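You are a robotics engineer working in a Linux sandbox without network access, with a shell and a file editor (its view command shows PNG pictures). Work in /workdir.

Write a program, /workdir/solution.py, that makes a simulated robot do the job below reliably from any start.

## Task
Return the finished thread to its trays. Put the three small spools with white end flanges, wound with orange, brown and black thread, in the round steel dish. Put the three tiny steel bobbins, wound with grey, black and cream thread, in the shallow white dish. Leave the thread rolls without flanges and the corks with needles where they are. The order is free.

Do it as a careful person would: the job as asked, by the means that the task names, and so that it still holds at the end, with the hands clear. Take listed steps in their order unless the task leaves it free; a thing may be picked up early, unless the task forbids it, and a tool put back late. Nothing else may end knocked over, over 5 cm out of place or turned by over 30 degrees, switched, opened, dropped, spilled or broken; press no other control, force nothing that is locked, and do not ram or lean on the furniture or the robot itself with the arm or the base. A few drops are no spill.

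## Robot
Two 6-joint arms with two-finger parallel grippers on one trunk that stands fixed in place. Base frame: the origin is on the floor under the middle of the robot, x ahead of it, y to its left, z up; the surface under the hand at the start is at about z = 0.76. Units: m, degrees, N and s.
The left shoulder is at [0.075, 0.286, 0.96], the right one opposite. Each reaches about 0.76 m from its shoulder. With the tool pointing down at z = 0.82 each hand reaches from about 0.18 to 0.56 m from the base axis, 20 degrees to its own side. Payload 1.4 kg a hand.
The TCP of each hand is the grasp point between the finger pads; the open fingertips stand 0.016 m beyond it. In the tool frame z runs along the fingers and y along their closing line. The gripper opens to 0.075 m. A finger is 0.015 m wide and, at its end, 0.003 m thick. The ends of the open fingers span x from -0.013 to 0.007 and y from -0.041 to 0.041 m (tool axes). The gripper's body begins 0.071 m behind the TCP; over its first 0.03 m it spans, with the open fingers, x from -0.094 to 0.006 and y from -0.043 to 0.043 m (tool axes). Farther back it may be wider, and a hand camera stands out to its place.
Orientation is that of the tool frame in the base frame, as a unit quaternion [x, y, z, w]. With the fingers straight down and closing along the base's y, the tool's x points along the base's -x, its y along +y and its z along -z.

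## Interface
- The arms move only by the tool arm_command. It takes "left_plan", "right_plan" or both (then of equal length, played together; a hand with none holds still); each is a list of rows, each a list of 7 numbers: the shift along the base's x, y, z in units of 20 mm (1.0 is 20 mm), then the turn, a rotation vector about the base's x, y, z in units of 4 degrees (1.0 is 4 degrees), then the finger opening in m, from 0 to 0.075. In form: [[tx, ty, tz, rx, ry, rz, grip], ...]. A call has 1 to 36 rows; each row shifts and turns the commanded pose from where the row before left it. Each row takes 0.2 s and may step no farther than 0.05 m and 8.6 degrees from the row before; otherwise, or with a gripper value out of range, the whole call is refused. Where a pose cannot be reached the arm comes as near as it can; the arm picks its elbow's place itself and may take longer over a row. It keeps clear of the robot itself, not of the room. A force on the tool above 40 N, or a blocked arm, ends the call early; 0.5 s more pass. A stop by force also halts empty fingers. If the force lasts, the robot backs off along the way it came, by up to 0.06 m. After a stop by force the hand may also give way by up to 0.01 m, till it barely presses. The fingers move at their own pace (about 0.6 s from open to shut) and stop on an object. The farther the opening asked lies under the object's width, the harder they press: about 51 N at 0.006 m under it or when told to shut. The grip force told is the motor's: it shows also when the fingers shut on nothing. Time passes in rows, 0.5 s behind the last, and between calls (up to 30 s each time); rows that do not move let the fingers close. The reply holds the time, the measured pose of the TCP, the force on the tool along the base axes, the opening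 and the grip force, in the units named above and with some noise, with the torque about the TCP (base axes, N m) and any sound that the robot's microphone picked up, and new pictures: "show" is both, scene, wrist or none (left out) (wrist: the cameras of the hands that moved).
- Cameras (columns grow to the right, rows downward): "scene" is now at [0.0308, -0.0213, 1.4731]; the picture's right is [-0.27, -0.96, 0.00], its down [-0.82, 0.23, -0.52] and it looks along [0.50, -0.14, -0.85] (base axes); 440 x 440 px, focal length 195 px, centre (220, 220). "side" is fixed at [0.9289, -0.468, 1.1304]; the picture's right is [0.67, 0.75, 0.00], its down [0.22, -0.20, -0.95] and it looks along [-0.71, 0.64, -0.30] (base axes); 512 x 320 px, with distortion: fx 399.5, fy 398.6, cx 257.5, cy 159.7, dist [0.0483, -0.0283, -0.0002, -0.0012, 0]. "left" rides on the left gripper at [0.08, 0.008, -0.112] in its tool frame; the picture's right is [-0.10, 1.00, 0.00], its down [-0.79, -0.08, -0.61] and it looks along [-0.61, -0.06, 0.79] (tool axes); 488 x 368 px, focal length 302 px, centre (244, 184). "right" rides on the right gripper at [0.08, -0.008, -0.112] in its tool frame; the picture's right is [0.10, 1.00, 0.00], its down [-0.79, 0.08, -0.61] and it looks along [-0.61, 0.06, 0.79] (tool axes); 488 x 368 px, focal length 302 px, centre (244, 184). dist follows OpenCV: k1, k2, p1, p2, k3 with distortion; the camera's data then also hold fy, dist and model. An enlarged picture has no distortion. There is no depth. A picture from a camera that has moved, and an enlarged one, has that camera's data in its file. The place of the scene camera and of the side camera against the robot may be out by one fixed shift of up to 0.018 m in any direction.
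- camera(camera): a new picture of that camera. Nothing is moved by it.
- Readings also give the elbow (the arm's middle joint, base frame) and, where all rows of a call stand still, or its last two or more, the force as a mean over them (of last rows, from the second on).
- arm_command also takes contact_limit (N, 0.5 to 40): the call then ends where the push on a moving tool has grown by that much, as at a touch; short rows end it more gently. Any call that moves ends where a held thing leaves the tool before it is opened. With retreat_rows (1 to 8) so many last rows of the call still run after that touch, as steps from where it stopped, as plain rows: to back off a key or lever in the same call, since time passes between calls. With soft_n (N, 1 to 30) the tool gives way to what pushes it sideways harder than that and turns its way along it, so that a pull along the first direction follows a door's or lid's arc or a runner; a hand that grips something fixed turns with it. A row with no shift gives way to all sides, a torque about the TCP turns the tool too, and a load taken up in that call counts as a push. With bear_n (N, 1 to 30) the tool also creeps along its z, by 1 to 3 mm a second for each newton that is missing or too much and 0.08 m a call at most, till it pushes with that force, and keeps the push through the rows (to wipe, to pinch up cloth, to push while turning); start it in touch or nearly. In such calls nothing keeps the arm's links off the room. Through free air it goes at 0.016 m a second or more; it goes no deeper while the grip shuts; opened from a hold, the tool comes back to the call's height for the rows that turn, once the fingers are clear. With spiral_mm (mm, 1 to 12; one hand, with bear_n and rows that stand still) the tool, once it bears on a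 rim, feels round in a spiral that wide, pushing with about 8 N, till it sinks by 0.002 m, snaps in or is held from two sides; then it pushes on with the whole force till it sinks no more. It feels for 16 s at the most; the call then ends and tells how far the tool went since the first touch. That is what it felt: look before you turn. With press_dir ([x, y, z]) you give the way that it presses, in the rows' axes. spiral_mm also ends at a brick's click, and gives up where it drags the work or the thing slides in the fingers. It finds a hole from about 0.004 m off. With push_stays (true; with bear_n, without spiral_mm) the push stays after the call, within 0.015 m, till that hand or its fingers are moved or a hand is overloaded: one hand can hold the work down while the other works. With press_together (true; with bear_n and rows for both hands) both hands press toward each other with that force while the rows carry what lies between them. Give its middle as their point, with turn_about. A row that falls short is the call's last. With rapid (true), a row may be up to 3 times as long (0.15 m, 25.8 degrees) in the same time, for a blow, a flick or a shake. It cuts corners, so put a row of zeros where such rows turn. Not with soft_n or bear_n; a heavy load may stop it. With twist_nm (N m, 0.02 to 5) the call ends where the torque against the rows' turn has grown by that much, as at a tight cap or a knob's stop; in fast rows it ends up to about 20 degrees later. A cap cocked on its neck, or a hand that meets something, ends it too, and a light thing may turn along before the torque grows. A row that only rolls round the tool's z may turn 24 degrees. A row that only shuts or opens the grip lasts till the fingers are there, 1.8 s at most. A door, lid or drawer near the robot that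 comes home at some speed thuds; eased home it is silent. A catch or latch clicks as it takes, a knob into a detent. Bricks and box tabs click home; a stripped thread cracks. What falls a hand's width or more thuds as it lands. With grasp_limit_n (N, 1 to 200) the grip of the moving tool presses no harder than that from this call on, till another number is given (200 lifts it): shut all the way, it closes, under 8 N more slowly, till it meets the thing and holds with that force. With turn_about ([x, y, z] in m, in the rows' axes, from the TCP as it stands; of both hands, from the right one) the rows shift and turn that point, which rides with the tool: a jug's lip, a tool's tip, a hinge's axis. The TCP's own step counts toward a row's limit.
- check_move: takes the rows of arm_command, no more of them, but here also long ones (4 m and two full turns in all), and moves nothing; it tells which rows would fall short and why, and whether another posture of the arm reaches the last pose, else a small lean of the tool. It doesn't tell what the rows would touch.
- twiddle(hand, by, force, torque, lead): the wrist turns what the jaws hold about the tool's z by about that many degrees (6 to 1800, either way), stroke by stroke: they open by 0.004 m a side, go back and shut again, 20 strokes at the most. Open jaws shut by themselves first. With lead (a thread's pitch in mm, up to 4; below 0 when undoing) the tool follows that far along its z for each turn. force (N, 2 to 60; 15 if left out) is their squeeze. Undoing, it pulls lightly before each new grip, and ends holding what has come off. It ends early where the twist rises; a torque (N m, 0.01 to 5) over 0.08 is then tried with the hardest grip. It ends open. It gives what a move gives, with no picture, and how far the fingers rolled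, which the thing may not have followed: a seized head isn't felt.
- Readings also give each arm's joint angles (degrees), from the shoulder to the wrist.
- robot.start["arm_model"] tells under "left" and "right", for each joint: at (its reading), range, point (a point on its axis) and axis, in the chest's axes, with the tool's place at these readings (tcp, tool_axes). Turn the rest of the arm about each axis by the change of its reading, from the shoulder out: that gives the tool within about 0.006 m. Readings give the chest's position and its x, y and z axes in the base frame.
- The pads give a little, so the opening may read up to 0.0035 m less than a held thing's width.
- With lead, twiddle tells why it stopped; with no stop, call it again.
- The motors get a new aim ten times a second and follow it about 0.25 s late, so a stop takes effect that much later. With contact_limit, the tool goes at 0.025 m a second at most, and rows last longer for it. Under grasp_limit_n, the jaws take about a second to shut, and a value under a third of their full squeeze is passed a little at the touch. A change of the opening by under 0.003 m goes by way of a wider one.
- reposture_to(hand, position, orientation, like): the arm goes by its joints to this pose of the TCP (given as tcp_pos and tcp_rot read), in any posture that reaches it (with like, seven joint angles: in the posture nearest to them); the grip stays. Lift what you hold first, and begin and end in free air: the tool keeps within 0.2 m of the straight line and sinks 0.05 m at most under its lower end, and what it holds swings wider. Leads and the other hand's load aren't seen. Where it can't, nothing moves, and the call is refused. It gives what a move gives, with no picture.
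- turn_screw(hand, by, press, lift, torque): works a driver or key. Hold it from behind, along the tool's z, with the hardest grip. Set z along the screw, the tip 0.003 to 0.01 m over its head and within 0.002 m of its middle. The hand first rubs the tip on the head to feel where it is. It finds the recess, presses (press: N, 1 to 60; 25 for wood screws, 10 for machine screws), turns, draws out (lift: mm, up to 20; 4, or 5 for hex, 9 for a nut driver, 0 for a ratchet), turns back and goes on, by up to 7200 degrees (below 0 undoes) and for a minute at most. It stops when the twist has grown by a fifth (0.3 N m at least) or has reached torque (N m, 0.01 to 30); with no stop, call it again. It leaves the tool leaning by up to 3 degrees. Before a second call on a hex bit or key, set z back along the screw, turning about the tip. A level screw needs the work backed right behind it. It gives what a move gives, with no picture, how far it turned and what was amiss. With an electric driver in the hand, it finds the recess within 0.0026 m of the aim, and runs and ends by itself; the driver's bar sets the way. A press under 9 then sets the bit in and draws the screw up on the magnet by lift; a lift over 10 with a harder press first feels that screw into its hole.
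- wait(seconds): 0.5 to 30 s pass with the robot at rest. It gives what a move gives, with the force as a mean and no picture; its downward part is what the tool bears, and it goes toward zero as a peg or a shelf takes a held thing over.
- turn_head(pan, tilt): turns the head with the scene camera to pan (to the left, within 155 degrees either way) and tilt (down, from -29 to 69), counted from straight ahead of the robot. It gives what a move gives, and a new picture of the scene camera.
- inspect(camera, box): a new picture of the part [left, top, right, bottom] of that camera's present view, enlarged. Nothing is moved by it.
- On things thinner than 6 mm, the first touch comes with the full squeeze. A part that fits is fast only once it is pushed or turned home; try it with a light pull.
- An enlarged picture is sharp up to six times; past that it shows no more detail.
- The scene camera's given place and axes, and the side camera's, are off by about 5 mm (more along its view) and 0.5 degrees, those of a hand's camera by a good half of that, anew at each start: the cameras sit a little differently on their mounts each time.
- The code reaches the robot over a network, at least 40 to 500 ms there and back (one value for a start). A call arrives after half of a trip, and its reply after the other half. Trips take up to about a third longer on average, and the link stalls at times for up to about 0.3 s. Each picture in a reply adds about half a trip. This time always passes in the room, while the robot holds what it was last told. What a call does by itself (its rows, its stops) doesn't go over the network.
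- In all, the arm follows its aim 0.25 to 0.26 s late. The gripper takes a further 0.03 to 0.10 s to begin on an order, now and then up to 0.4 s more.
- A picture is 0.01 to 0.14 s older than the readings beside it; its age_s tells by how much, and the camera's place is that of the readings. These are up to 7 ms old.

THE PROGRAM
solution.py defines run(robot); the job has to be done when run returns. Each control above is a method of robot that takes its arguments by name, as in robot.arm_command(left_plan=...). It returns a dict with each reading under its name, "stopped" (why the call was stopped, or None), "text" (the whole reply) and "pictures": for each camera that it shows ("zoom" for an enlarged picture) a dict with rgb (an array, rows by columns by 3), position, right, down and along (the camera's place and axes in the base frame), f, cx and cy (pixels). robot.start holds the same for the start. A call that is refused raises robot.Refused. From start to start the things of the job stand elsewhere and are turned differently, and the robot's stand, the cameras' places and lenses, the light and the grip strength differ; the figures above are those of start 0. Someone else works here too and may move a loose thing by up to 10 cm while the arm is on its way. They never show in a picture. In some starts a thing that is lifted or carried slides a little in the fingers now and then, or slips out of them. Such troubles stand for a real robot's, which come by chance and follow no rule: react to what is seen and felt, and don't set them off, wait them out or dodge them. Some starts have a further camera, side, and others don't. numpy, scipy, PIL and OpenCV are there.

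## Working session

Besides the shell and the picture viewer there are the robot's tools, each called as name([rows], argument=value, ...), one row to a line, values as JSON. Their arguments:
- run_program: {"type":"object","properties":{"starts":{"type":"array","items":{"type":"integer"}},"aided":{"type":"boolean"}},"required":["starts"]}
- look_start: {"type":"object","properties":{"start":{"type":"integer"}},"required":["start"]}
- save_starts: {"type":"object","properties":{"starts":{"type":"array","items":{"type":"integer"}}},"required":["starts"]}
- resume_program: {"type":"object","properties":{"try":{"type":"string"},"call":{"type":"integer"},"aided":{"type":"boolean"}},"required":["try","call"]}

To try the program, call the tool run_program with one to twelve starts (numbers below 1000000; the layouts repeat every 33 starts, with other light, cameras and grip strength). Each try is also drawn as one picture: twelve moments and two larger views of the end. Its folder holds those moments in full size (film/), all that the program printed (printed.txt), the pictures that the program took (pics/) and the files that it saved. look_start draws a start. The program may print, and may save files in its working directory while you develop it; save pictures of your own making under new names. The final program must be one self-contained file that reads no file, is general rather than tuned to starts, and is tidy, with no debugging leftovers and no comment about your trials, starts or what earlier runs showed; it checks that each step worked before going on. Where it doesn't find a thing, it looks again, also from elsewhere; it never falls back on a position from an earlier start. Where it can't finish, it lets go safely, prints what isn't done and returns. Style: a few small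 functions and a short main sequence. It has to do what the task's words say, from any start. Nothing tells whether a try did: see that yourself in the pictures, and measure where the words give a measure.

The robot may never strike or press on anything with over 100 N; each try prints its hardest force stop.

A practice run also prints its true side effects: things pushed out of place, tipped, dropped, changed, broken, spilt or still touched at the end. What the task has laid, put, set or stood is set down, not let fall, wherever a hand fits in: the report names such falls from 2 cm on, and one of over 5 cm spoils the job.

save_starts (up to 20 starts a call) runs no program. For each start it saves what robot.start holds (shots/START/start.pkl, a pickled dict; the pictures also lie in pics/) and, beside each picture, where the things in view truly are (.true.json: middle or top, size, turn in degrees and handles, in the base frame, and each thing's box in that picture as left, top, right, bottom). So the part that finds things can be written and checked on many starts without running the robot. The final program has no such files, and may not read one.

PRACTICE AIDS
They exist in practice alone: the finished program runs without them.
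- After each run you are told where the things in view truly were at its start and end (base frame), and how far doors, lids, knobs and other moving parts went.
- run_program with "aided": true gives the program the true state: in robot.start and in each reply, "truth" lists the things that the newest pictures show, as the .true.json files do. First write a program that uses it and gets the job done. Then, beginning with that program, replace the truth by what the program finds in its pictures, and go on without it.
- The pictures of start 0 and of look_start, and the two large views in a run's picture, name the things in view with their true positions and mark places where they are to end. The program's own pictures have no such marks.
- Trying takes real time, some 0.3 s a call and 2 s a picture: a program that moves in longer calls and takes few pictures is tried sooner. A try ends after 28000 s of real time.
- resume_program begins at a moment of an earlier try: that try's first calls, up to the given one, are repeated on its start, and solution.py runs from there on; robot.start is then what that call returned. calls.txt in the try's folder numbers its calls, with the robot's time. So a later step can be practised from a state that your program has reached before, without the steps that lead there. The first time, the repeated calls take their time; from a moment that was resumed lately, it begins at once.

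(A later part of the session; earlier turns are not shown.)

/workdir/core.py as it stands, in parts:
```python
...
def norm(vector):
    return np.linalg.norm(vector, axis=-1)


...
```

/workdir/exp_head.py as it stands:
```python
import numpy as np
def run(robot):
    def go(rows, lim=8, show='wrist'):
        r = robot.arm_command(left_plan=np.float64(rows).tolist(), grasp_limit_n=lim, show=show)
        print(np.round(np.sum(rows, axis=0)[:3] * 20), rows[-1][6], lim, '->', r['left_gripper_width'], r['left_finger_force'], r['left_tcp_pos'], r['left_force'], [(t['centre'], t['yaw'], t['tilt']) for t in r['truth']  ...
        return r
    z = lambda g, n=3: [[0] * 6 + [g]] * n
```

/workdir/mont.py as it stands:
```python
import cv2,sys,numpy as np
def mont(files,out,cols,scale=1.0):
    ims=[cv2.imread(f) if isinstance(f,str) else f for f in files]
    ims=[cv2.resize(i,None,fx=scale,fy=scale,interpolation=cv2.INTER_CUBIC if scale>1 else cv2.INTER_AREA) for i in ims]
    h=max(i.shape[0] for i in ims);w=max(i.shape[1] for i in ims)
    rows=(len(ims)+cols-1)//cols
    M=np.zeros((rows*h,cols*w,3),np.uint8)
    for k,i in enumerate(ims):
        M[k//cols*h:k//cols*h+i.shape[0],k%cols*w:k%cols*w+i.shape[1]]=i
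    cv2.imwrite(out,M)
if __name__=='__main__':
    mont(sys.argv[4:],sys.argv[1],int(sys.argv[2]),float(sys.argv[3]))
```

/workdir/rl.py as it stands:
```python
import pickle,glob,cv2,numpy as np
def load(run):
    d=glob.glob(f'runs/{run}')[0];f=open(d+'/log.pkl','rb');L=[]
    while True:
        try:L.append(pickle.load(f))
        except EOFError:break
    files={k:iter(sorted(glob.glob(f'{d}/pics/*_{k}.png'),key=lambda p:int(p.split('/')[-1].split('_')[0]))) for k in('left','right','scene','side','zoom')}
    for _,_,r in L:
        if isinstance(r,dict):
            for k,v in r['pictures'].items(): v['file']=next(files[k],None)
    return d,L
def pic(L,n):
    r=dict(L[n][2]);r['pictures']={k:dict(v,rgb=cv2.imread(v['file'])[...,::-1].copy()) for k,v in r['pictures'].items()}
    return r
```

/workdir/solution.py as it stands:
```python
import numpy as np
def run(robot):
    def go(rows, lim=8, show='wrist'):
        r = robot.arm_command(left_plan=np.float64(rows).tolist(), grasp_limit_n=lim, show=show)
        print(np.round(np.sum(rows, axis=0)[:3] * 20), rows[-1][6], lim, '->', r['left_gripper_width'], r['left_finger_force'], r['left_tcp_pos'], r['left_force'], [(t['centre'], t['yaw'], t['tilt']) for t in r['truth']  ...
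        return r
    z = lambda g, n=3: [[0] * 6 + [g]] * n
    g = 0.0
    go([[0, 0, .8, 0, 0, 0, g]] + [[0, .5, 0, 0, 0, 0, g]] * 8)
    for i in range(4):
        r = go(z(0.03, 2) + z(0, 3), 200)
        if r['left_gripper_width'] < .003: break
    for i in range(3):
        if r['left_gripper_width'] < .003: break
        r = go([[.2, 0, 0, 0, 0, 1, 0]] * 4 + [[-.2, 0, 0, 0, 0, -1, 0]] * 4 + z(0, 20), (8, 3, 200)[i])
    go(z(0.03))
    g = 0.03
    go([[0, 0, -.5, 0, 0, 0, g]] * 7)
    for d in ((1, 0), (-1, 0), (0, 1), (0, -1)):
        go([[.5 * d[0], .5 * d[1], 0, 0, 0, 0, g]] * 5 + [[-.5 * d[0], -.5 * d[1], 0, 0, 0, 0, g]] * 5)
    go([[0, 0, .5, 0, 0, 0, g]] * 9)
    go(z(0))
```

resume_program(try="022_start463244", call=256, aided=true)

```text
start 463244: the program ran to its end; ended at 672 s after 16 calls; force stops 0; side effects: bobbin black is still touched; picture: runs/027_start463244/film.png
truly, at the start (base frame, m): thread spool middle [0.332, -0.003, 0.777], turned -96.0 degrees; bobbin dish middle [0.405, 0.13, 0.781], turned -90.0 degrees; thread spool middle [0.476, 0.002, 0.777], turned -94.0 degrees; thread spool middle [0.411, -0.003, 0.777], turned -96.0 degrees; bobbin middle [0.477, -0.106, 0.77], turned -86.0 degrees; button dish middle [0.54, 0.11, 0.772], turned -90.0 degrees; bobbin middle [0.441, -0.104, 0.77], turned -75.0 degrees; bobbin middle [0.372, -0.1, 0.766], turned -96.0 degrees; linen thread roll middle [0.254, -0.005, 0.779], turned -92.0 degrees; sewing needle middle [0.296, -0.111, 0.787], turned 56.0 degrees; sewing needle middle [0.291, -0.102, 0.785], turned 57.0 degrees; sewing needle middle [0.294, -0.116, 0.781], turned 56.0 degrees; sewing needle middle [0.289, -0.121, 0.779], turned 57.0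 degrees; sewing needle middle [0.295, -0.108, 0.78], turned 56.0 degrees; sewing needle middle [0.289, -0.112, 0.774], turned 57.0 degrees; sewing needle middle [0.294, -0.098, 0.777], turned 57.0 degrees
truly, at the end (base frame, m): thread spool middle [0.373, 0.1, 0.791], turned -138.0 degrees; bobbin dish middle [0.405, 0.13, 0.781], turned -90.0 degrees; thread spool middle [0.404, 0.154, 0.791], turned 156.0 degrees; thread spool middle [0.437, 0.127, 0.791], turned 69.0 degrees; bobbin middle [0.518, 0.087, 0.778], turned -124.0 degrees; button dish middle [0.54, 0.11, 0.772], turned -90.0 degrees; bobbin middle [0.431, -0.027, 0.796], turned -11.0 degrees; bobbin middle [0.372, -0.1, 0.766], turned -96.0 degrees; thread end middle [0.428, -0.031, 0.764]; thread end middle [0.371, -0.03, 0.76]; thread end middle [0.372, 0.014, 0.76]; sewing needle middle [0.358, -0.048, 0.785], turned 43.0 degrees; sewing needle middle [0.359, -0.044, 0.777], turned 43.0 degrees; sewing needle middle [0.358, -0.054, 0.785], turned 43.0 degrees; sewing needle middle [0.353, -0.05, 0.779], turned 46.0 degrees; sewing needle middle [0.357, -0.056, 0.775], turned 42.0 degrees
truly, parts that move: zip tape turns from 0 (shut) to 100 (open) degrees: 0.8 at the start, 0.8 to 0.8 on the way, 0.8 at the end; zip tape turns from 0 (shut) to 100 (open) degrees: -0 at the start, -0 to -0 on the way, -0 at the end; zip pull turns from 0 (shut) to 165 (open) degrees: -0 at the start, -0 to -0 on the way, -0 at the end; zip tape turns from 0 (shut) to 100 (open) degrees: -0.2 at the start, -0.2 to -0.2 on the way, -0.2 at the end; zip tape turns from 0 (shut) to 100 (open) degrees: 1.2 at the start, 1.2 to 1.2 on the way, 1.2 at the end; zip tape turns from 0 (shut) to 100 (open) degrees: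 -0.2 at the start, -0.2 to -0.2 on the way, -0.2 at the end; zip tape turns from 0 (shut) to 100 (open) degrees: 0 at the start, 0 to 0 on the way, 0 at the end
[ 0. 80. 16.] 0.0 8 -> 0.009 5.8 [0.4404, -0.0123, 0.788] [4.4, -3.9, -3.6] [([0.433, -0.027, 0.779], -9.0, 143)] None
[0. 0. 0.] 0 200 -> 0.0086 54.4 [0.4397, -0.0127, 0.7873] [0.1, -0.4, 0.8] [([0.433, -0.027, 0.779], -9.0, 143)] None
[0. 0. 0.] 0 200 -> 0.0086 54.2 [0.4396, -0.0128, 0.7873] [0.1, 1.0, -0.3] [([0.433, -0.027, 0.779], -9.0, 143)] None
[0. 0. 0.] 0 200 -> 0.0086 54.1 [0.4396, -0.0128, 0.7873] [-0.5, 0.9, -0.9] [([0.433, -0.027, 0.779], -9.0, 143)] None
[0. 0. 0.] 0 200 -> 0.0086 54.3 [0.4397, -0.0128, 0.7873] [0.1, 0.2, 0.1] [([0.433, -0.027, 0.779], -9.0, 143)] None
[0. 0. 0.] 0 8 -> 0.0091 7.3 [0.4418, -0.0132, 0.7884] [2.7, -3.7, -0.8] [([0.435, -0.028, 0.78], -9.0, 142)] None
[0. 0. 0.] 0 3 -> 0.0092 5.5 [0.443, -0.0135, 0.7897] [2.9, -2.6, -1.3] [([0.437, -0.028, 0.781], -8.0, 142)] None
[0. 0. 0.] 0 200 -> 0.0083 53.8 [0.4413, -0.0127, 0.7887] [1.8, -1.3, -1.5] [([0.436, -0.027, 0.78], -9.0, 142)] None
[0. 0. 0.] 0.03 8 -> 0.0306 0.0 [0.4413, -0.0124, 0.7887] [1.3, -1.7, -1.5] [([0.425, -0.03, 0.78], -9.0, 143)] None
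[  0.   0. -70.] 0.03 8 -> 0.0305 1.0 [0.4456, -0.0172, 0.777] [-8.4, 9.0, 20.8] [([0.43, -0.034, 0.771], -8.0, 140)] None
[0. 0. 0.] 0.03 8 -> 0.0304 1.3 [0.4609, -0.0285, 0.7765] [0.4, 3.6, 15.4] [([0.445, -0.047, 0.771], -7.0, 136)] None
[0. 0. 0.] 0.03 8 -> 0.0304 0.2 [0.4612, -0.0319, 0.7765] [-6.4, 6.7, 15.7] [([0.446, -0.05, 0.771], -7.0, 135)] None
[0. 0. 0.] 0.03 8 -> 0.0305 0.2 [0.4682, -0.0174, 0.7769] [-6.7, 10.8, 18.8] [([0.455, -0.034, 0.771], -7.0, 136)] None
[0. 0. 0.] 0.03 8 -> 0.0302 0.1 [0.482, -0.0534, 0.7762] [3.2, -3.6, 7.9] [([0.466, -0.075, 0.771], -6.0, 129)] None
[ 0.  0. 90.] 0.03 8 -> 0.0305 0.0 [0.4369, -0.0123, 0.8048] [0.1, -1.4, -3.3] [([0.419, -0.031, 0.795], -10.0, 143)] None
[0 0 0] 0 8 -> 0.0084 34.4 [0.4374, -0.0119, 0.8059] [1.6, -0.1, 0.3] [([0.431, -0.027, 0.796], -11.0, 143)] None
```

```bash
cd /workdir && ls runs/024_start463244/pics | tail; sed -n '30,42p' runs/023_start4/calls.txt; python - <<'E'
from kp import *
import glob
fs=sorted(glob.glob('runs/024_start463244/pics/*left.png'))[-2:]+sorted(glob.glob('runs/025_start463244/pics/*left.png'))[:2]
ims=[cv2.resize(np.uint8(255*(cv2.imread(f)[100:260,160:330]/255)**.6),None,fx=2.8,fy=2.8,interpolation=cv2.INTER_CUBIC) for f in fs]
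cv2.imwrite('v/a.png',np.hstack(ims))
E
```

```text
292_left.json
292_left.png
294_left.json
294_left.png
30 79.0 s arm_command
31 82.0 s arm_command
32 84.8 s arm_command
33 86.5 s arm_command
34 89.5 s arm_command
35 92.3 s arm_command
36 94.0 s arm_command
37 97.4 s arm_command
38 100.2 s arm_command
39 101.8 s arm_command
40 105.5 s arm_command
41 108.3 s arm_command
42 109.9 s arm_command
```

View /workdir/v/a.png

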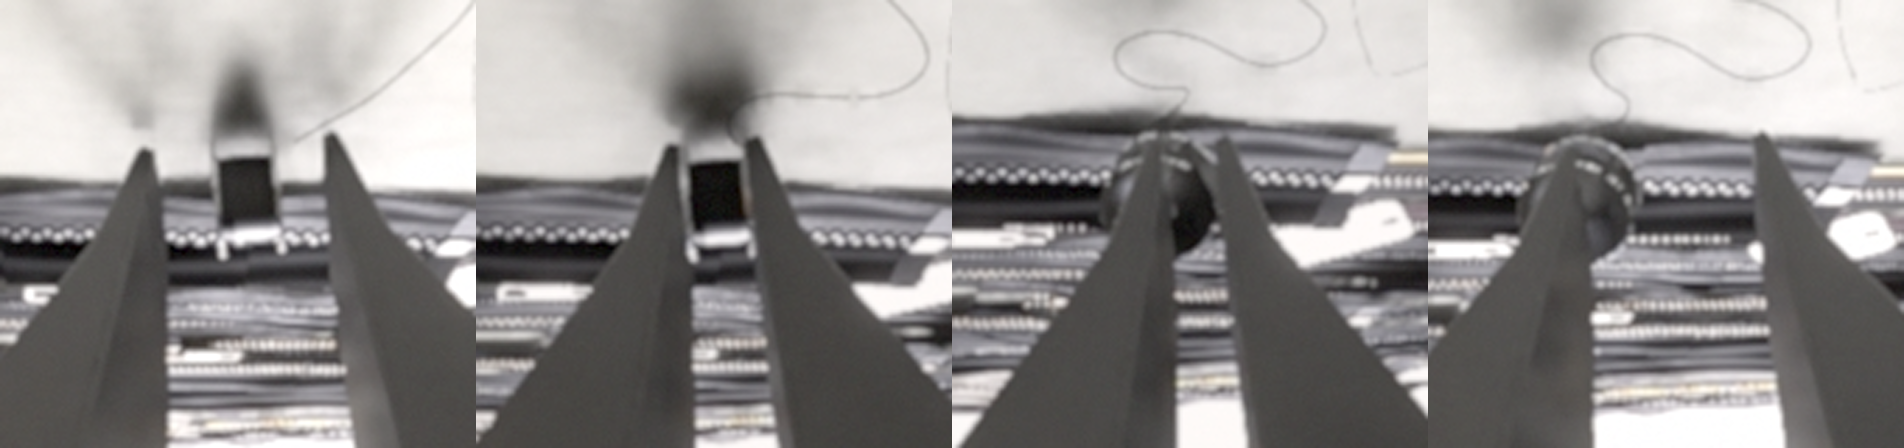

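```bash
cd /workdir && cat exp_head.py - > solution.py <<'E'
    np.set_printoptions(precision=1, suppress=True, linewidth=200)
    res = {}
    for i in range(12):
        for g, lim in ((0, 8), (0.010, 8), (0.010, 200), (0.009, 4), (0, 2)):
            a = robot.arm_command(left_plan=z(0.022, 1), grasp_limit_n=8)
            r = robot.arm_command(left_plan=z(g), grasp_limit_n=lim)
            s = robot.arm_command(left_plan=z(g), grasp_limit_n=lim)
            res.setdefault((g, lim), []).append((r['left_gripper_width'] * 1e3, r['left_finger_force'], s['left_finger_force'], np.linalg.norm(np.subtract(s['left_tcp_pos'], a['left_tcp_pos'])) * 1e3))
    for k, v in res.items(): print(k); print(np.array(v).T)
    go(z(0.03))
E
```

```text
(no output)
```

resume_program(try="022_start463244", call=255, aided=true)

```text
start 463244: the program ran to its end; ended at 887 s after 181 calls; force stops 0; side effects: none; picture: runs/028_start463244/film.png
truly, at the start (base frame, m): thread spool middle [0.332, -0.003, 0.777], turned -96.0 degrees; bobbin dish middle [0.405, 0.13, 0.781], turned -90.0 degrees; thread spool middle [0.476, 0.002, 0.777], turned -94.0 degrees; thread spool middle [0.411, -0.003, 0.777], turned -96.0 degrees; bobbin middle [0.477, -0.106, 0.77], turned -86.0 degrees; button dish middle [0.54, 0.11, 0.772], turned -90.0 degrees; bobbin middle [0.441, -0.104, 0.77], turned -75.0 degrees; bobbin middle [0.372, -0.1, 0.766], turned -96.0 degrees; linen thread roll middle [0.254, -0.005, 0.779], turned -92.0 degrees; sewing needle middle [0.296, -0.111, 0.787], turned 56.0 degrees; sewing needle middle [0.291, -0.102, 0.785], turned 57.0 degrees; sewing needle middle [0.294, -0.116, 0.781], turned 56.0 degrees; sewing needle middle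 [0.289, -0.121, 0.779], turned 57.0 degrees; sewing needle middle [0.295, -0.108, 0.78], turned 56.0 degrees; sewing needle middle [0.289, -0.112, 0.774], turned 57.0 degrees; sewing needle middle [0.294, -0.098, 0.777], turned 57.0 degrees
truly, at the end (base frame, m): thread spool middle [0.373, 0.1, 0.791], turned -138.0 degrees; bobbin dish middle [0.405, 0.13, 0.781], turned -90.0 degrees; thread spool middle [0.404, 0.154, 0.791], turned 156.0 degrees; thread spool middle [0.43, 0.107, 0.791], turned -114.0 degrees; bobbin middle [0.518, 0.087, 0.778], turned -124.0 degrees; button dish middle [0.54, 0.11, 0.772], turned -90.0 degrees; bobbin middle [0.505, -0.119, 0.767], turned -5.0 degrees; bobbin middle [0.372, -0.1, 0.766], turned -96.0 degrees; zip tape middle [0.423, -0.134, 0.764], turned to 0.7 degrees (shut 0.0, open 100.0); thread end middle [0.464, -0.054, 0.76]; zip tape middle [0.429, -0.147, 0.761], turned to -0.0 degrees (shut 0.0, open 100.0); zip pull middle [0.453, -0.147, 0.765], turned to -0.0 degrees (shut 0.0, open 165.0); zip tape middle [0.476, -0.134, 0.764], turned to -0.2 degrees (shut 0.0, open 100.0); thread end middle [0.494, -0.106, 0.763]; zip tape middle [0.443, -0.161, 0.763], turned to 1.2 degrees (shut 0.0, open 100.0); tape-edged zip middle [0.483, -0.143, 0.761], turned -90.0 degrees
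truly, parts that move: zip tape turns from 0 (shut) to 100 (open) degrees: 0.8 at the start, 0.7 to 0.8 on the way, 0.7 at the end; zip tape turns from 0 (shut) to 100 (open) degrees: -0 at the start, -0 to -0 on the way, -0 at the end; zip pull turns from 0 (shut) to 165 (open) degrees: -0 at the start, -0 to -0 on the way, -0 at the end; zip tape turns from 0 (shut) to 100 (open) degrees: -0.2 at the start, -0.2 to -0.2 on the way, -0.2 at the end; zip tape turns from 0 (shut) to 100 (open) degrees: 1.2 at the start, 1.2 to 1.2 on the way, 1.2 at the end
(0, 8)
[[ 0.   0.   0.1  0.   0.6  0.3  0.9  0.   0.   0.   0.   0. ]
 [25.8  0.  24.4 28.7  0.1  0.   0.  31.   0.   0.1  0.   0. ]
 [26.2  0.  24.2 28.6  0.   0.1  0.  31.7  0.1  0.   0.   0.1]
 [ 8.6  0.5  0.5  0.1  0.5  0.3  0.1  0.2  0.4  0.   0.3  0.1]]
(0.01, 8)
[[10.1 10.1  9.8 10.  14.6  9.9 10.1  9.8  9.8 10.4  8.1 11.1]
 [ 0.1  0.1  0.1  0.1  0.1  0.   0.   0.   0.2  0.   0.   0. ]
 [ 0.   0.1  0.1  0.1  0.1  0.   0.1  0.   0.1  0.2  0.   0. ]
 [ 0.4  0.4  0.6  0.2  0.8  0.1  0.2  0.1  0.3  0.4  0.2  0.2]]
(0.01, 200)
[[10.1 10.3  9.9  9.8 10.4 10.1 10.2  9.7 10.2 10.1  9.7  9.4]
 [ 0.   0.1  0.1  0.   0.   0.1  0.1  0.1  0.1  0.   0.1  0.1]
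 [ 0.1  0.   0.   0.   0.   0.1  0.   0.   0.1  0.1  0.1  0. ]
 [ 0.1  0.1  0.1  0.2  0.3  0.2  0.1  0.1  0.1  0.1  0.2  0.1]]
(0.009, 4)
[[7.9 7.9 9.9 8.2 8.9 8.3 9.7 7.9 8.2 8.  9.5 8.1]
 [0.2 0.  0.  0.  0.  0.  0.1 0.2 0.1 0.  0.1 0. ]
 [0.  0.1 0.1 0.1 0.  0.1 0.1 0.1 0.1 0.1 0.1 0. ]
 [0.2 0.2 0.1 0.4 0.2 0.2 0.  0.1 0.3 0.2 0.1 0.1]]
(0, 2)
[[ 0.   0.1  0.   0.4  0.1  0.3  0.   0.   0.2  0.   0.1  0.2]
 [ 0.1  0.1  0.1  0.1  0.   0.   0.1  0.  31.7  0.  41.7  2.6]
 [ 0.   0.2  0.1  0.1  0.   0.2  0.   0.2 32.1  0.  41.5  2.5]
 [ 0.2  0.7  0.1  0.4  0.2  0.1  0.1  0.2  0.1  0.1  0.2  0.1]]
[0. 0. 0.] 0.03 8 -> 0.0298 0.0 [0.4419, -0.0929, 0.7791] [-1.8, 1.9, -0.3] [([0.505, -0.119, 0.767], -5.0, 9)] None
```

```bash
cd /workdir && cat > exp_seq.py <<'E'
    np.set_printoptions(precision=1, suppress=True, linewidth=200)
    def seq(g, lim, n, wide=0.029):
        v = []
        for i in range(n):
            a = robot.arm_command(left_plan=z(wide, 1), grasp_limit_n=8)
            r = robot.arm_command(left_plan=z(g), grasp_limit_n=lim)
            v.append('%.1f/%.0f/%.1f' % (r['left_gripper_width'] * 1e3, r['left_finger_force'], np.linalg.norm(np.subtract(r['left_tcp_pos'], a['left_tcp_pos'])) * 1e3))
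            if abs(r['left_gripper_width'] - .0111) > .0007: break
        print(g, lim, *v)
        return abs(r['left_gripper_width'] - .0111) <= .0007
E
cat exp_head.py exp_seq.py - > solution.py <<'E'
    seq(0.010, 8, 12) and seq(0, 3, 12) and seq(0.009, 4, 12) and seq(0, 8, 12)
    go(z(0.03))
E
```

```text
(no output)
```

resume_program(try="022_start463244", call=255, aided=true)

```text
start 463244: the program ran to its end; ended at 623 s after 3 calls; force stops 0; side effects: none; picture: runs/029_start463244/film.png
truly, at the start (base frame, m): thread spool middle [0.332, -0.003, 0.777], turned -96.0 degrees; bobbin dish middle [0.405, 0.13, 0.781], turned -90.0 degrees; thread spool middle [0.476, 0.002, 0.777], turned -94.0 degrees; thread spool middle [0.411, -0.003, 0.777], turned -96.0 degrees; bobbin middle [0.477, -0.106, 0.77], turned -86.0 degrees; button dish middle [0.54, 0.11, 0.772], turned -90.0 degrees; bobbin middle [0.441, -0.104, 0.77], turned -75.0 degrees; bobbin middle [0.372, -0.1, 0.766], turned -96.0 degrees; linen thread roll middle [0.254, -0.005, 0.779], turned -92.0 degrees; sewing needle middle [0.296, -0.111, 0.787], turned 56.0 degrees; sewing needle middle [0.291, -0.102, 0.785], turned 57.0 degrees; sewing needle middle [0.294, -0.116, 0.781], turned 56.0 degrees; sewing needle middle [0.289, -0.121, 0.779], turned 57.0 degrees; sewing needle middle [0.295, -0.108, 0.78], turned 56.0 degrees; sewing needle middle [0.289, -0.112, 0.774], turned 57.0 degrees; sewing needle middle [0.294, -0.098, 0.777], turned 57.0 degrees
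truly, at the end (base frame, m): thread spool middle [0.373, 0.1, 0.791], turned -138.0 degrees; bobbin dish middle [0.405, 0.13, 0.781], turned -90.0 degrees; thread spool middle [0.404, 0.154, 0.791], turned 156.0 degrees; thread spool middle [0.43, 0.107, 0.791], turned -114.0 degrees; bobbin middle [0.518, 0.087, 0.778], turned -124.0 degrees; button dish middle [0.54, 0.11, 0.772], turned -90.0 degrees; bobbin middle [0.468, -0.118, 0.769], turned 49.0 degrees; bobbin middle [0.372, -0.1, 0.766], turned -96.0 degrees; thread end middle [0.445, -0.087, 0.761]; zip tape middle [0.423, -0.134, 0.764], turned to 0.4 degrees (shut 0.0, open 100.0); thread end middle [0.464, -0.054, 0.76]; zip tape middle [0.476, -0.134, 0.764], turned to 0.4 degrees (shut 0.0, open 100.0); zip pull middle [0.453, -0.147, 0.765], turned to -0.0 degrees (shut 0.0, open 165.0); zip tape middle [0.429, -0.147, 0.761], turned to -0.0 degrees (shut 0.0, open 100.0); thread end middle [0.503, -0.098, 0.76]; tape-edged zip middle [0.483, -0.143, 0.761], turned -90.0 degrees
truly, parts that move: zip tape turns from 0 (shut) to 100 (open) degrees: 0.8 at the start, 0.4 to 0.8 on the way, 0.4 at the end; zip tape turns from 0 (shut) to 100 (open) degrees: -0 at the start, -0 to -0 on the way, -0 at the end; zip pull turns from 0 (shut) to 165 (open) degrees: -0 at the start, -0 to -0 on the way, -0 at the end; zip tape turns from 0 (shut) to 100 (open) degrees: -0.2 at the start, -0.2 to -0.2 on the way, -0.2 at the end; zip tape turns from 0 (shut) to 100 (open) degrees: 1.2 at the start, 1.2 to 1.2 on the way, 1.2 at the end; zip tape turns from 0 (shut) to 100 (open) degrees: 0.4 at the start, 0.4 to 0.4 on the way, 0.4 at the end
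0.01 8 10.4/0/20.4
[0. 0. 0.] 0.03 8 -> 0.0303 0.0 [0.4472, -0.0947, 0.7897] [-2.2, 1.9, 1.8] [([0.468, -0.118, 0.769], 49.0, 157)] None
```

```bash
cd /workdir && cat exp_head.py exp_seq.py - > solution.py <<'E'
    go([[0, 0, .3, 0, 0, 0, .029]] * 3 + [[0, 0, -.2, 0, 0, 0, .029]] * 3)
    for i in range(9):
        if not seq(0, 8, 2): break
        go(z(.029, 2) + [[0, 0, .3, 0, 0, 0, .029], [0, 0, -.37, 0, 0, 0, .029]])
E
```

```text
(no output)
```

resume_program(try="022_start463244", call=255, aided=true)

```text
start 463244: the program ran to its end; ended at 699 s after 46 calls; force stops 0; side effects: none; picture: runs/030_start463244/film.png
truly, at the start (base frame, m): thread spool middle [0.332, -0.003, 0.777], turned -96.0 degrees; bobbin dish middle [0.405, 0.13, 0.781], turned -90.0 degrees; thread spool middle [0.476, 0.002, 0.777], turned -94.0 degrees; thread spool middle [0.411, -0.003, 0.777], turned -96.0 degrees; bobbin middle [0.477, -0.106, 0.77], turned -86.0 degrees; button dish middle [0.54, 0.11, 0.772], turned -90.0 degrees; bobbin middle [0.441, -0.104, 0.77], turned -75.0 degrees; bobbin middle [0.372, -0.1, 0.766], turned -96.0 degrees; linen thread roll middle [0.254, -0.005, 0.779], turned -92.0 degrees; sewing needle middle [0.296, -0.111, 0.787], turned 56.0 degrees; sewing needle middle [0.291, -0.102, 0.785], turned 57.0 degrees; sewing needle middle [0.294, -0.116, 0.781], turned 56.0 degrees; sewing needle middle [0.289, -0.121, 0.779], turned 57.0 degrees; sewing needle middle [0.295, -0.108, 0.78], turned 56.0 degrees; sewing needle middle [0.289, -0.112, 0.774], turned 57.0 degrees; sewing needle middle [0.294, -0.098, 0.777], turned 57.0 degrees
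truly, at the end (base frame, m): thread spool middle [0.373, 0.1, 0.791], turned -138.0 degrees; bobbin dish middle [0.405, 0.13, 0.781], turned -90.0 degrees; thread spool middle [0.404, 0.154, 0.791], turned 156.0 degrees; thread spool middle [0.43, 0.107, 0.791], turned -114.0 degrees; bobbin middle [0.518, 0.087, 0.778], turned -124.0 degrees; button dish middle [0.54, 0.11, 0.772], turned -90.0 degrees; bobbin middle [0.443, -0.111, 0.77], turned 106.0 degrees; bobbin middle [0.372, -0.1, 0.766], turned -96.0 degrees; thread end middle [0.439, -0.077, 0.761]; thread end middle [0.453, -0.068, 0.76]; zip tape middle [0.423, -0.134, 0.764], turned to 1.0 degrees (shut 0.0, open 100.0); zip pull middle [0.453, -0.147, 0.765], turned to -0.0 degrees (shut 0.0, open 165.0); zip tape middle [0.429, -0.147, 0.761], turned to -0.0 degrees (shut 0.0, open 100.0); zip tape middle [0.476, -0.135, 0.764], turned to -0.6 degrees (shut 0.0, open 100.0); tape-edged zip middle [0.483, -0.143, 0.761], turned -90.0 degrees; zip tape middle [0.443, -0.162, 0.763], turned to 1.3 degrees (shut 0.0, open 100.0)
truly, parts that move: zip tape turns from 0 (shut) to 100 (open) degrees: 0.8 at the start, 0.3 to 1 on the way, 1 at the end; zip tape turns from 0 (shut) to 100 (open) degrees: -0 at the start, -0 to -0 on the way, -0 at the end; zip pull turns from 0 (shut) to 165 (open) degrees: -0 at the start, -0 to -0 on the way, -0 at the end; zip tape turns from 0 (shut) to 100 (open) degrees: -0.2 at the start, -0.7 to 0.1 on the way, -0.6 at the end; zip tape turns from 0 (shut) to 100 (open) degrees: 1.2 at the start, 1.2 to 1.4 on the way, 1.3 at the end; zip tape turns from 0 (shut) to 100 (open) degrees: 1.5 at the start, 1.5 to 1.5 on the way, 1.5 at the end; zip tape turns from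 0 (shut) to 100 (open) degrees: -0.6 at the start, -0.7 to -0.6 on the way, -0.6 at the end
[0. 0. 6.] 0.029 8 -> 0.0289 0.0 [0.4417, -0.0924, 0.7828] [2.2, -1.9, -0.6] [([0.441, -0.104, 0.77], -75.0, 90)] None
0 8 11.2/6/3.5 11.2/5/0.8
[ 0.  0. -1.] 0.029 8 -> 0.0291 0.2 [0.4402, -0.0916, 0.7805] [-0.5, 0.9, -0.7] [([0.44, -0.105, 0.77], -74.0, 90)] None
0 8 10.9/6/1.7 10.8/24/0.2
[ 0.  0. -1.] 0.029 8 -> 0.0291 0.0 [0.4425, -0.0934, 0.7816] [2.1, -1.4, 1.2] [([0.441, -0.105, 0.77], -74.0, 90)] None
0 8 11.0/6/0.6 11.1/6/0.2
[ 0.  0. -1.] 0.029 8 -> 0.0291 0.0 [0.4427, -0.093, 0.7814] [1.2, -0.6, -0.2] [([0.441, -0.105, 0.77], -74.0, 90)] None
0 8 11.1/5/0.2 11.1/12/0.2
[ 0.  0. -1.] 0.029 8 -> 0.0291 0.0 [0.4419, -0.093, 0.7803] [0.3, 1.1, 0.0] [([0.441, -0.105, 0.77], -74.0, 90)] None
0 8 11.1/6/0.0 10.8/24/0.0
[ 0.  0. -1.] 0.029 8 -> 0.029 0.0 [0.4423, -0.0938, 0.7802] [3.3, -2.4, 1.7] [([0.441, -0.106, 0.771], -74.0, 90)] None
0 8 11.3/11/3.1 11.7/6/1.2
[ 0.  0. -1.] 0.029 8 -> 0.0288 0.2 [0.4422, -0.0936, 0.7791] [0.4, -1.2, 1.6] [([0.441, -0.111, 0.77], 101.0, 90)] None
0 8 10.7/11/2.2 11.5/6/0.1
[ 0.  0. -1.] 0.029 8 -> 0.0292 0.1 [0.4414, -0.0932, 0.7771] [0.2, -0.8, -0.2] [([0.442, -0.111, 0.77], 106.0, 90)] None
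0 8 11.0/6/2.1 10.7/24/0.4
[ 0.  0. -1.] 0.029 8 -> 0.0287 0.2 [0.4422, -0.0942, 0.7781] [-0.8, 1.6, 1.4] [([0.443, -0.111, 0.77], 106.0, 90)] None
0 8 10.9/25/0.8 10.9/8/0.1
[ 0.  0. -1.] 0.029 8 -> 0.0292 0.1 [0.4432, -0.095, 0.7783] [-1.9, 2.7, 1.7] [([0.443, -0.111, 0.77], 106.0, 90)] None
```

```bash
cd /workdir && cat exp_head.py exp_seq.py - > solution.py <<'E'
    go([[0, 0, 0, 0, 0, 1.0, .029]])
    seq(0, 8, 4); go(z(.029, 2))
E
```

```text
(no output)
```

resume_program(try="022_start463244", call=255, aided=true)

```text
start 463244: the program ran to its end; ended at 635 s after 10 calls; force stops 0; side effects: none; picture: runs/031_start463244/film.png
truly, at the start (base frame, m): thread spool middle [0.332, -0.003, 0.777], turned -96.0 degrees; bobbin dish middle [0.405, 0.13, 0.781], turned -90.0 degrees; thread spool middle [0.476, 0.002, 0.777], turned -94.0 degrees; thread spool middle [0.411, -0.003, 0.777], turned -96.0 degrees; bobbin middle [0.477, -0.106, 0.77], turned -86.0 degrees; button dish middle [0.54, 0.11, 0.772], turned -90.0 degrees; bobbin middle [0.441, -0.104, 0.77], turned -75.0 degrees; bobbin middle [0.372, -0.1, 0.766], turned -96.0 degrees; linen thread roll middle [0.254, -0.005, 0.779], turned -92.0 degrees; sewing needle middle [0.296, -0.111, 0.787], turned 56.0 degrees; sewing needle middle [0.291, -0.102, 0.785], turned 57.0 degrees; sewing needle middle [0.294, -0.116, 0.781], turned 56.0 degrees; sewing needle middle [0.289, -0.121, 0.779], turned 57.0 degrees; sewing needle middle [0.295, -0.108, 0.78], turned 56.0 degrees; sewing needle middle [0.289, -0.112, 0.774], turned 57.0 degrees; sewing needle middle [0.294, -0.098, 0.777], turned 57.0 degrees
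truly, at the end (base frame, m): thread spool middle [0.373, 0.1, 0.791], turned -138.0 degrees; bobbin dish middle [0.405, 0.13, 0.781], turned -90.0 degrees; thread spool middle [0.404, 0.154, 0.791], turned 156.0 degrees; thread spool middle [0.43, 0.107, 0.791], turned -114.0 degrees; bobbin middle [0.518, 0.087, 0.778], turned -124.0 degrees; button dish middle [0.54, 0.11, 0.772], turned -90.0 degrees; bobbin middle [0.44, -0.106, 0.77], turned -66.0 degrees; bobbin middle [0.372, -0.1, 0.766], turned -96.0 degrees; thread end middle [0.442, -0.081, 0.761]; zip tape middle [0.423, -0.134, 0.764], turned to 0.8 degrees (shut 0.0, open 100.0); zip tape middle [0.429, -0.147, 0.761], turned to -0.0 degrees (shut 0.0, open 100.0); zip pull middle [0.453, -0.147, 0.765], turned to -0.0 degrees (shut 0.0, open 165.0); zip tape middle [0.476, -0.134, 0.764], turned to -0.2 degrees (shut 0.0, open 100.0); thread end middle [0.454, -0.042, 0.76]; tape-edged zip middle [0.483, -0.143, 0.761], turned -90.0 degrees; zip tape middle [0.443, -0.161, 0.763], turned to 1.2 degrees (shut 0.0, open 100.0)
truly, parts that move: zip tape turns from 0 (shut) to 100 (open) degrees: 0.8 at the start, 0.8 to 0.8 on the way, 0.8 at the end; zip tape turns from 0 (shut) to 100 (open) degrees: -0 at the start, -0 to -0 on the way, -0 at the end; zip pull turns from 0 (shut) to 165 (open) degrees: -0 at the start, -0 to -0 on the way, -0 at the end; zip tape turns from 0 (shut) to 100 (open) degrees: -0.2 at the start, -0.2 to -0.2 on the way, -0.2 at the end; zip tape turns from 0 (shut) to 100 (open) degrees: 1.2 at the start, 1.2 to 1.2 on the way, 1.2 at the end
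[0. 0. 0.] 0.029 8 -> 0.0289 0.0 [0.4425, -0.093, 0.7766] [-1.7, 2.5, 0.6] [([0.441, -0.104, 0.77], 86.0, 90)] None
0 8 11.2/19/0.5 11.1/26/1.1 11.2/10/1.9 11.1/25/1.0
[0. 0. 0.] 0.029 8 -> 0.0291 0.0 [0.4427, -0.0924, 0.7778] [-0.4, 0.0, -0.3] [([0.44, -0.106, 0.77], -66.0, 90)] None
```

```bash
cd /workdir && cat exp_head.py exp_seq.py - > solution.py <<'E'
    r = robot.inspect(camera='left', box=[190, 110, 330, 215])
    print([(t['name'], t['centre']) for t in r['truth'] if 'thread e' in t['name']])
    for i in range(3): go([[0, 0, -.3, 0, 0, 0, .029]] * 2, show='none')
    r = robot.inspect(camera='left', box=[190, 110, 330, 215])
E
```

```text
(no output)
```

resume_program(try="022_start463244", call=255, aided=true)

```text
start 463244: the program ran to its end; ended at 622 s after 5 calls; force stops 0; side effects: none; picture: runs/032_start463244/film.png
truly, at the start (base frame, m): thread spool middle [0.332, -0.003, 0.777], turned -96.0 degrees; bobbin dish middle [0.405, 0.13, 0.781], turned -90.0 degrees; thread spool middle [0.476, 0.002, 0.777], turned -94.0 degrees; thread spool middle [0.411, -0.003, 0.777], turned -96.0 degrees; bobbin middle [0.477, -0.106, 0.77], turned -86.0 degrees; button dish middle [0.54, 0.11, 0.772], turned -90.0 degrees; bobbin middle [0.441, -0.104, 0.77], turned -75.0 degrees; bobbin middle [0.372, -0.1, 0.766], turned -96.0 degrees; linen thread roll middle [0.254, -0.005, 0.779], turned -92.0 degrees; sewing needle middle [0.296, -0.111, 0.787], turned 56.0 degrees; sewing needle middle [0.291, -0.102, 0.785], turned 57.0 degrees; sewing needle middle [0.294, -0.116, 0.781], turned 56.0 degrees; sewing needle middle [0.289, -0.121, 0.779], turned 57.0 degrees; sewing needle middle [0.295, -0.108,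 0.78], turned 56.0 degrees; sewing needle middle [0.289, -0.112, 0.774], turned 57.0 degrees; sewing needle middle [0.294, -0.098, 0.777], turned 57.0 degrees
truly, at the end (base frame, m): thread spool middle [0.373, 0.1, 0.791], turned -138.0 degrees; bobbin dish middle [0.405, 0.13, 0.781], turned -90.0 degrees; thread spool middle [0.404, 0.154, 0.791], turned 156.0 degrees; thread spool middle [0.43, 0.107, 0.791], turned -114.0 degrees; bobbin middle [0.518, 0.087, 0.778], turned -124.0 degrees; button dish middle [0.54, 0.11, 0.772], turned -90.0 degrees; bobbin middle [0.441, -0.104, 0.77], turned -75.0 degrees; bobbin middle [0.372, -0.1, 0.766], turned -96.0 degrees; zip tape middle [0.423, -0.134, 0.764], turned to 0.8 degrees (shut 0.0, open 100.0); thread end middle [0.448, -0.053, 0.76]; zip pull middle [0.453, -0.147, 0.765], turned to -0.0 degrees (shut 0.0, open 165.0); zip tape middle [0.429, -0.147, 0.761], turned to -0.0 degrees (shut 0.0, open 100.0); zip tape middle [0.476, -0.134, 0.764], turned to -0.2 degrees (shut 0.0, open 100.0); thread end middle [0.464, -0.054, 0.76]; tape-edged zip middle [0.483, -0.143, 0.761], turned -90.0 degrees; zip tape middle [0.443, -0.161, 0.763], turned to 1.2 degrees (shut 0.0, open 100.0)
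truly, parts that move: zip tape turns from 0 (shut) to 100 (open) degrees: 0.8 at the start, 0.8 to 0.8 on the way, 0.8 at the end; zip tape turns from 0 (shut) to 100 (open) degrees: -0 at the start, -0 to -0 on the way, -0 at the end; zip pull turns from 0 (shut) to 165 (open) degrees: -0 at the start, -0 to -0 on the way, -0 at the end; zip tape turns from 0 (shut) to 100 (open) degrees: -0.2 at the start, -0.2 to -0.2 on the way, -0.2 at the end; zip tape turns from 0 (shut) to 100 (open) degrees: 1.2 at the start, 1.2 to 1.2 on the way, 1.2 at the end
[('thread end', [0.448, -0.053, 0.76]), ('thread end', [0.464, -0.054, 0.76])]
[  0.   0. -12.] 0.029 8 -> 0.0289 0.0 [0.4452, -0.0954, 0.7768] [-1.2, 1.2, 1.4] [([0.441, -0.104, 0.77], -75.0, 90)] None
[  0.   0. -12.] 0.029 8 -> 0.0289 0.7 [0.445, -0.0955, 0.7761] [-0.5, 0.2, 6.7] [([0.441, -0.104, 0.77], -75.0, 90)] None
[  0.   0. -12.] 0.029 8 -> 0.0291 0.8 [0.4446, -0.0959, 0.7756] [-3.7, 3.0, 10.8] [([0.441, -0.104, 0.77], -75.0, 90)] None
```

```bash
cd /workdir && python - <<'E'
from kp import *
import glob
fs=sorted(glob.glob('runs/032_start463244/pics/*zoom.png'))
cv2.imwrite('v/a.png',np.hstack([np.uint8(255*(cv2.imread(f)/255)**.8) for f in fs]))
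E
```

```text
(no output)
```

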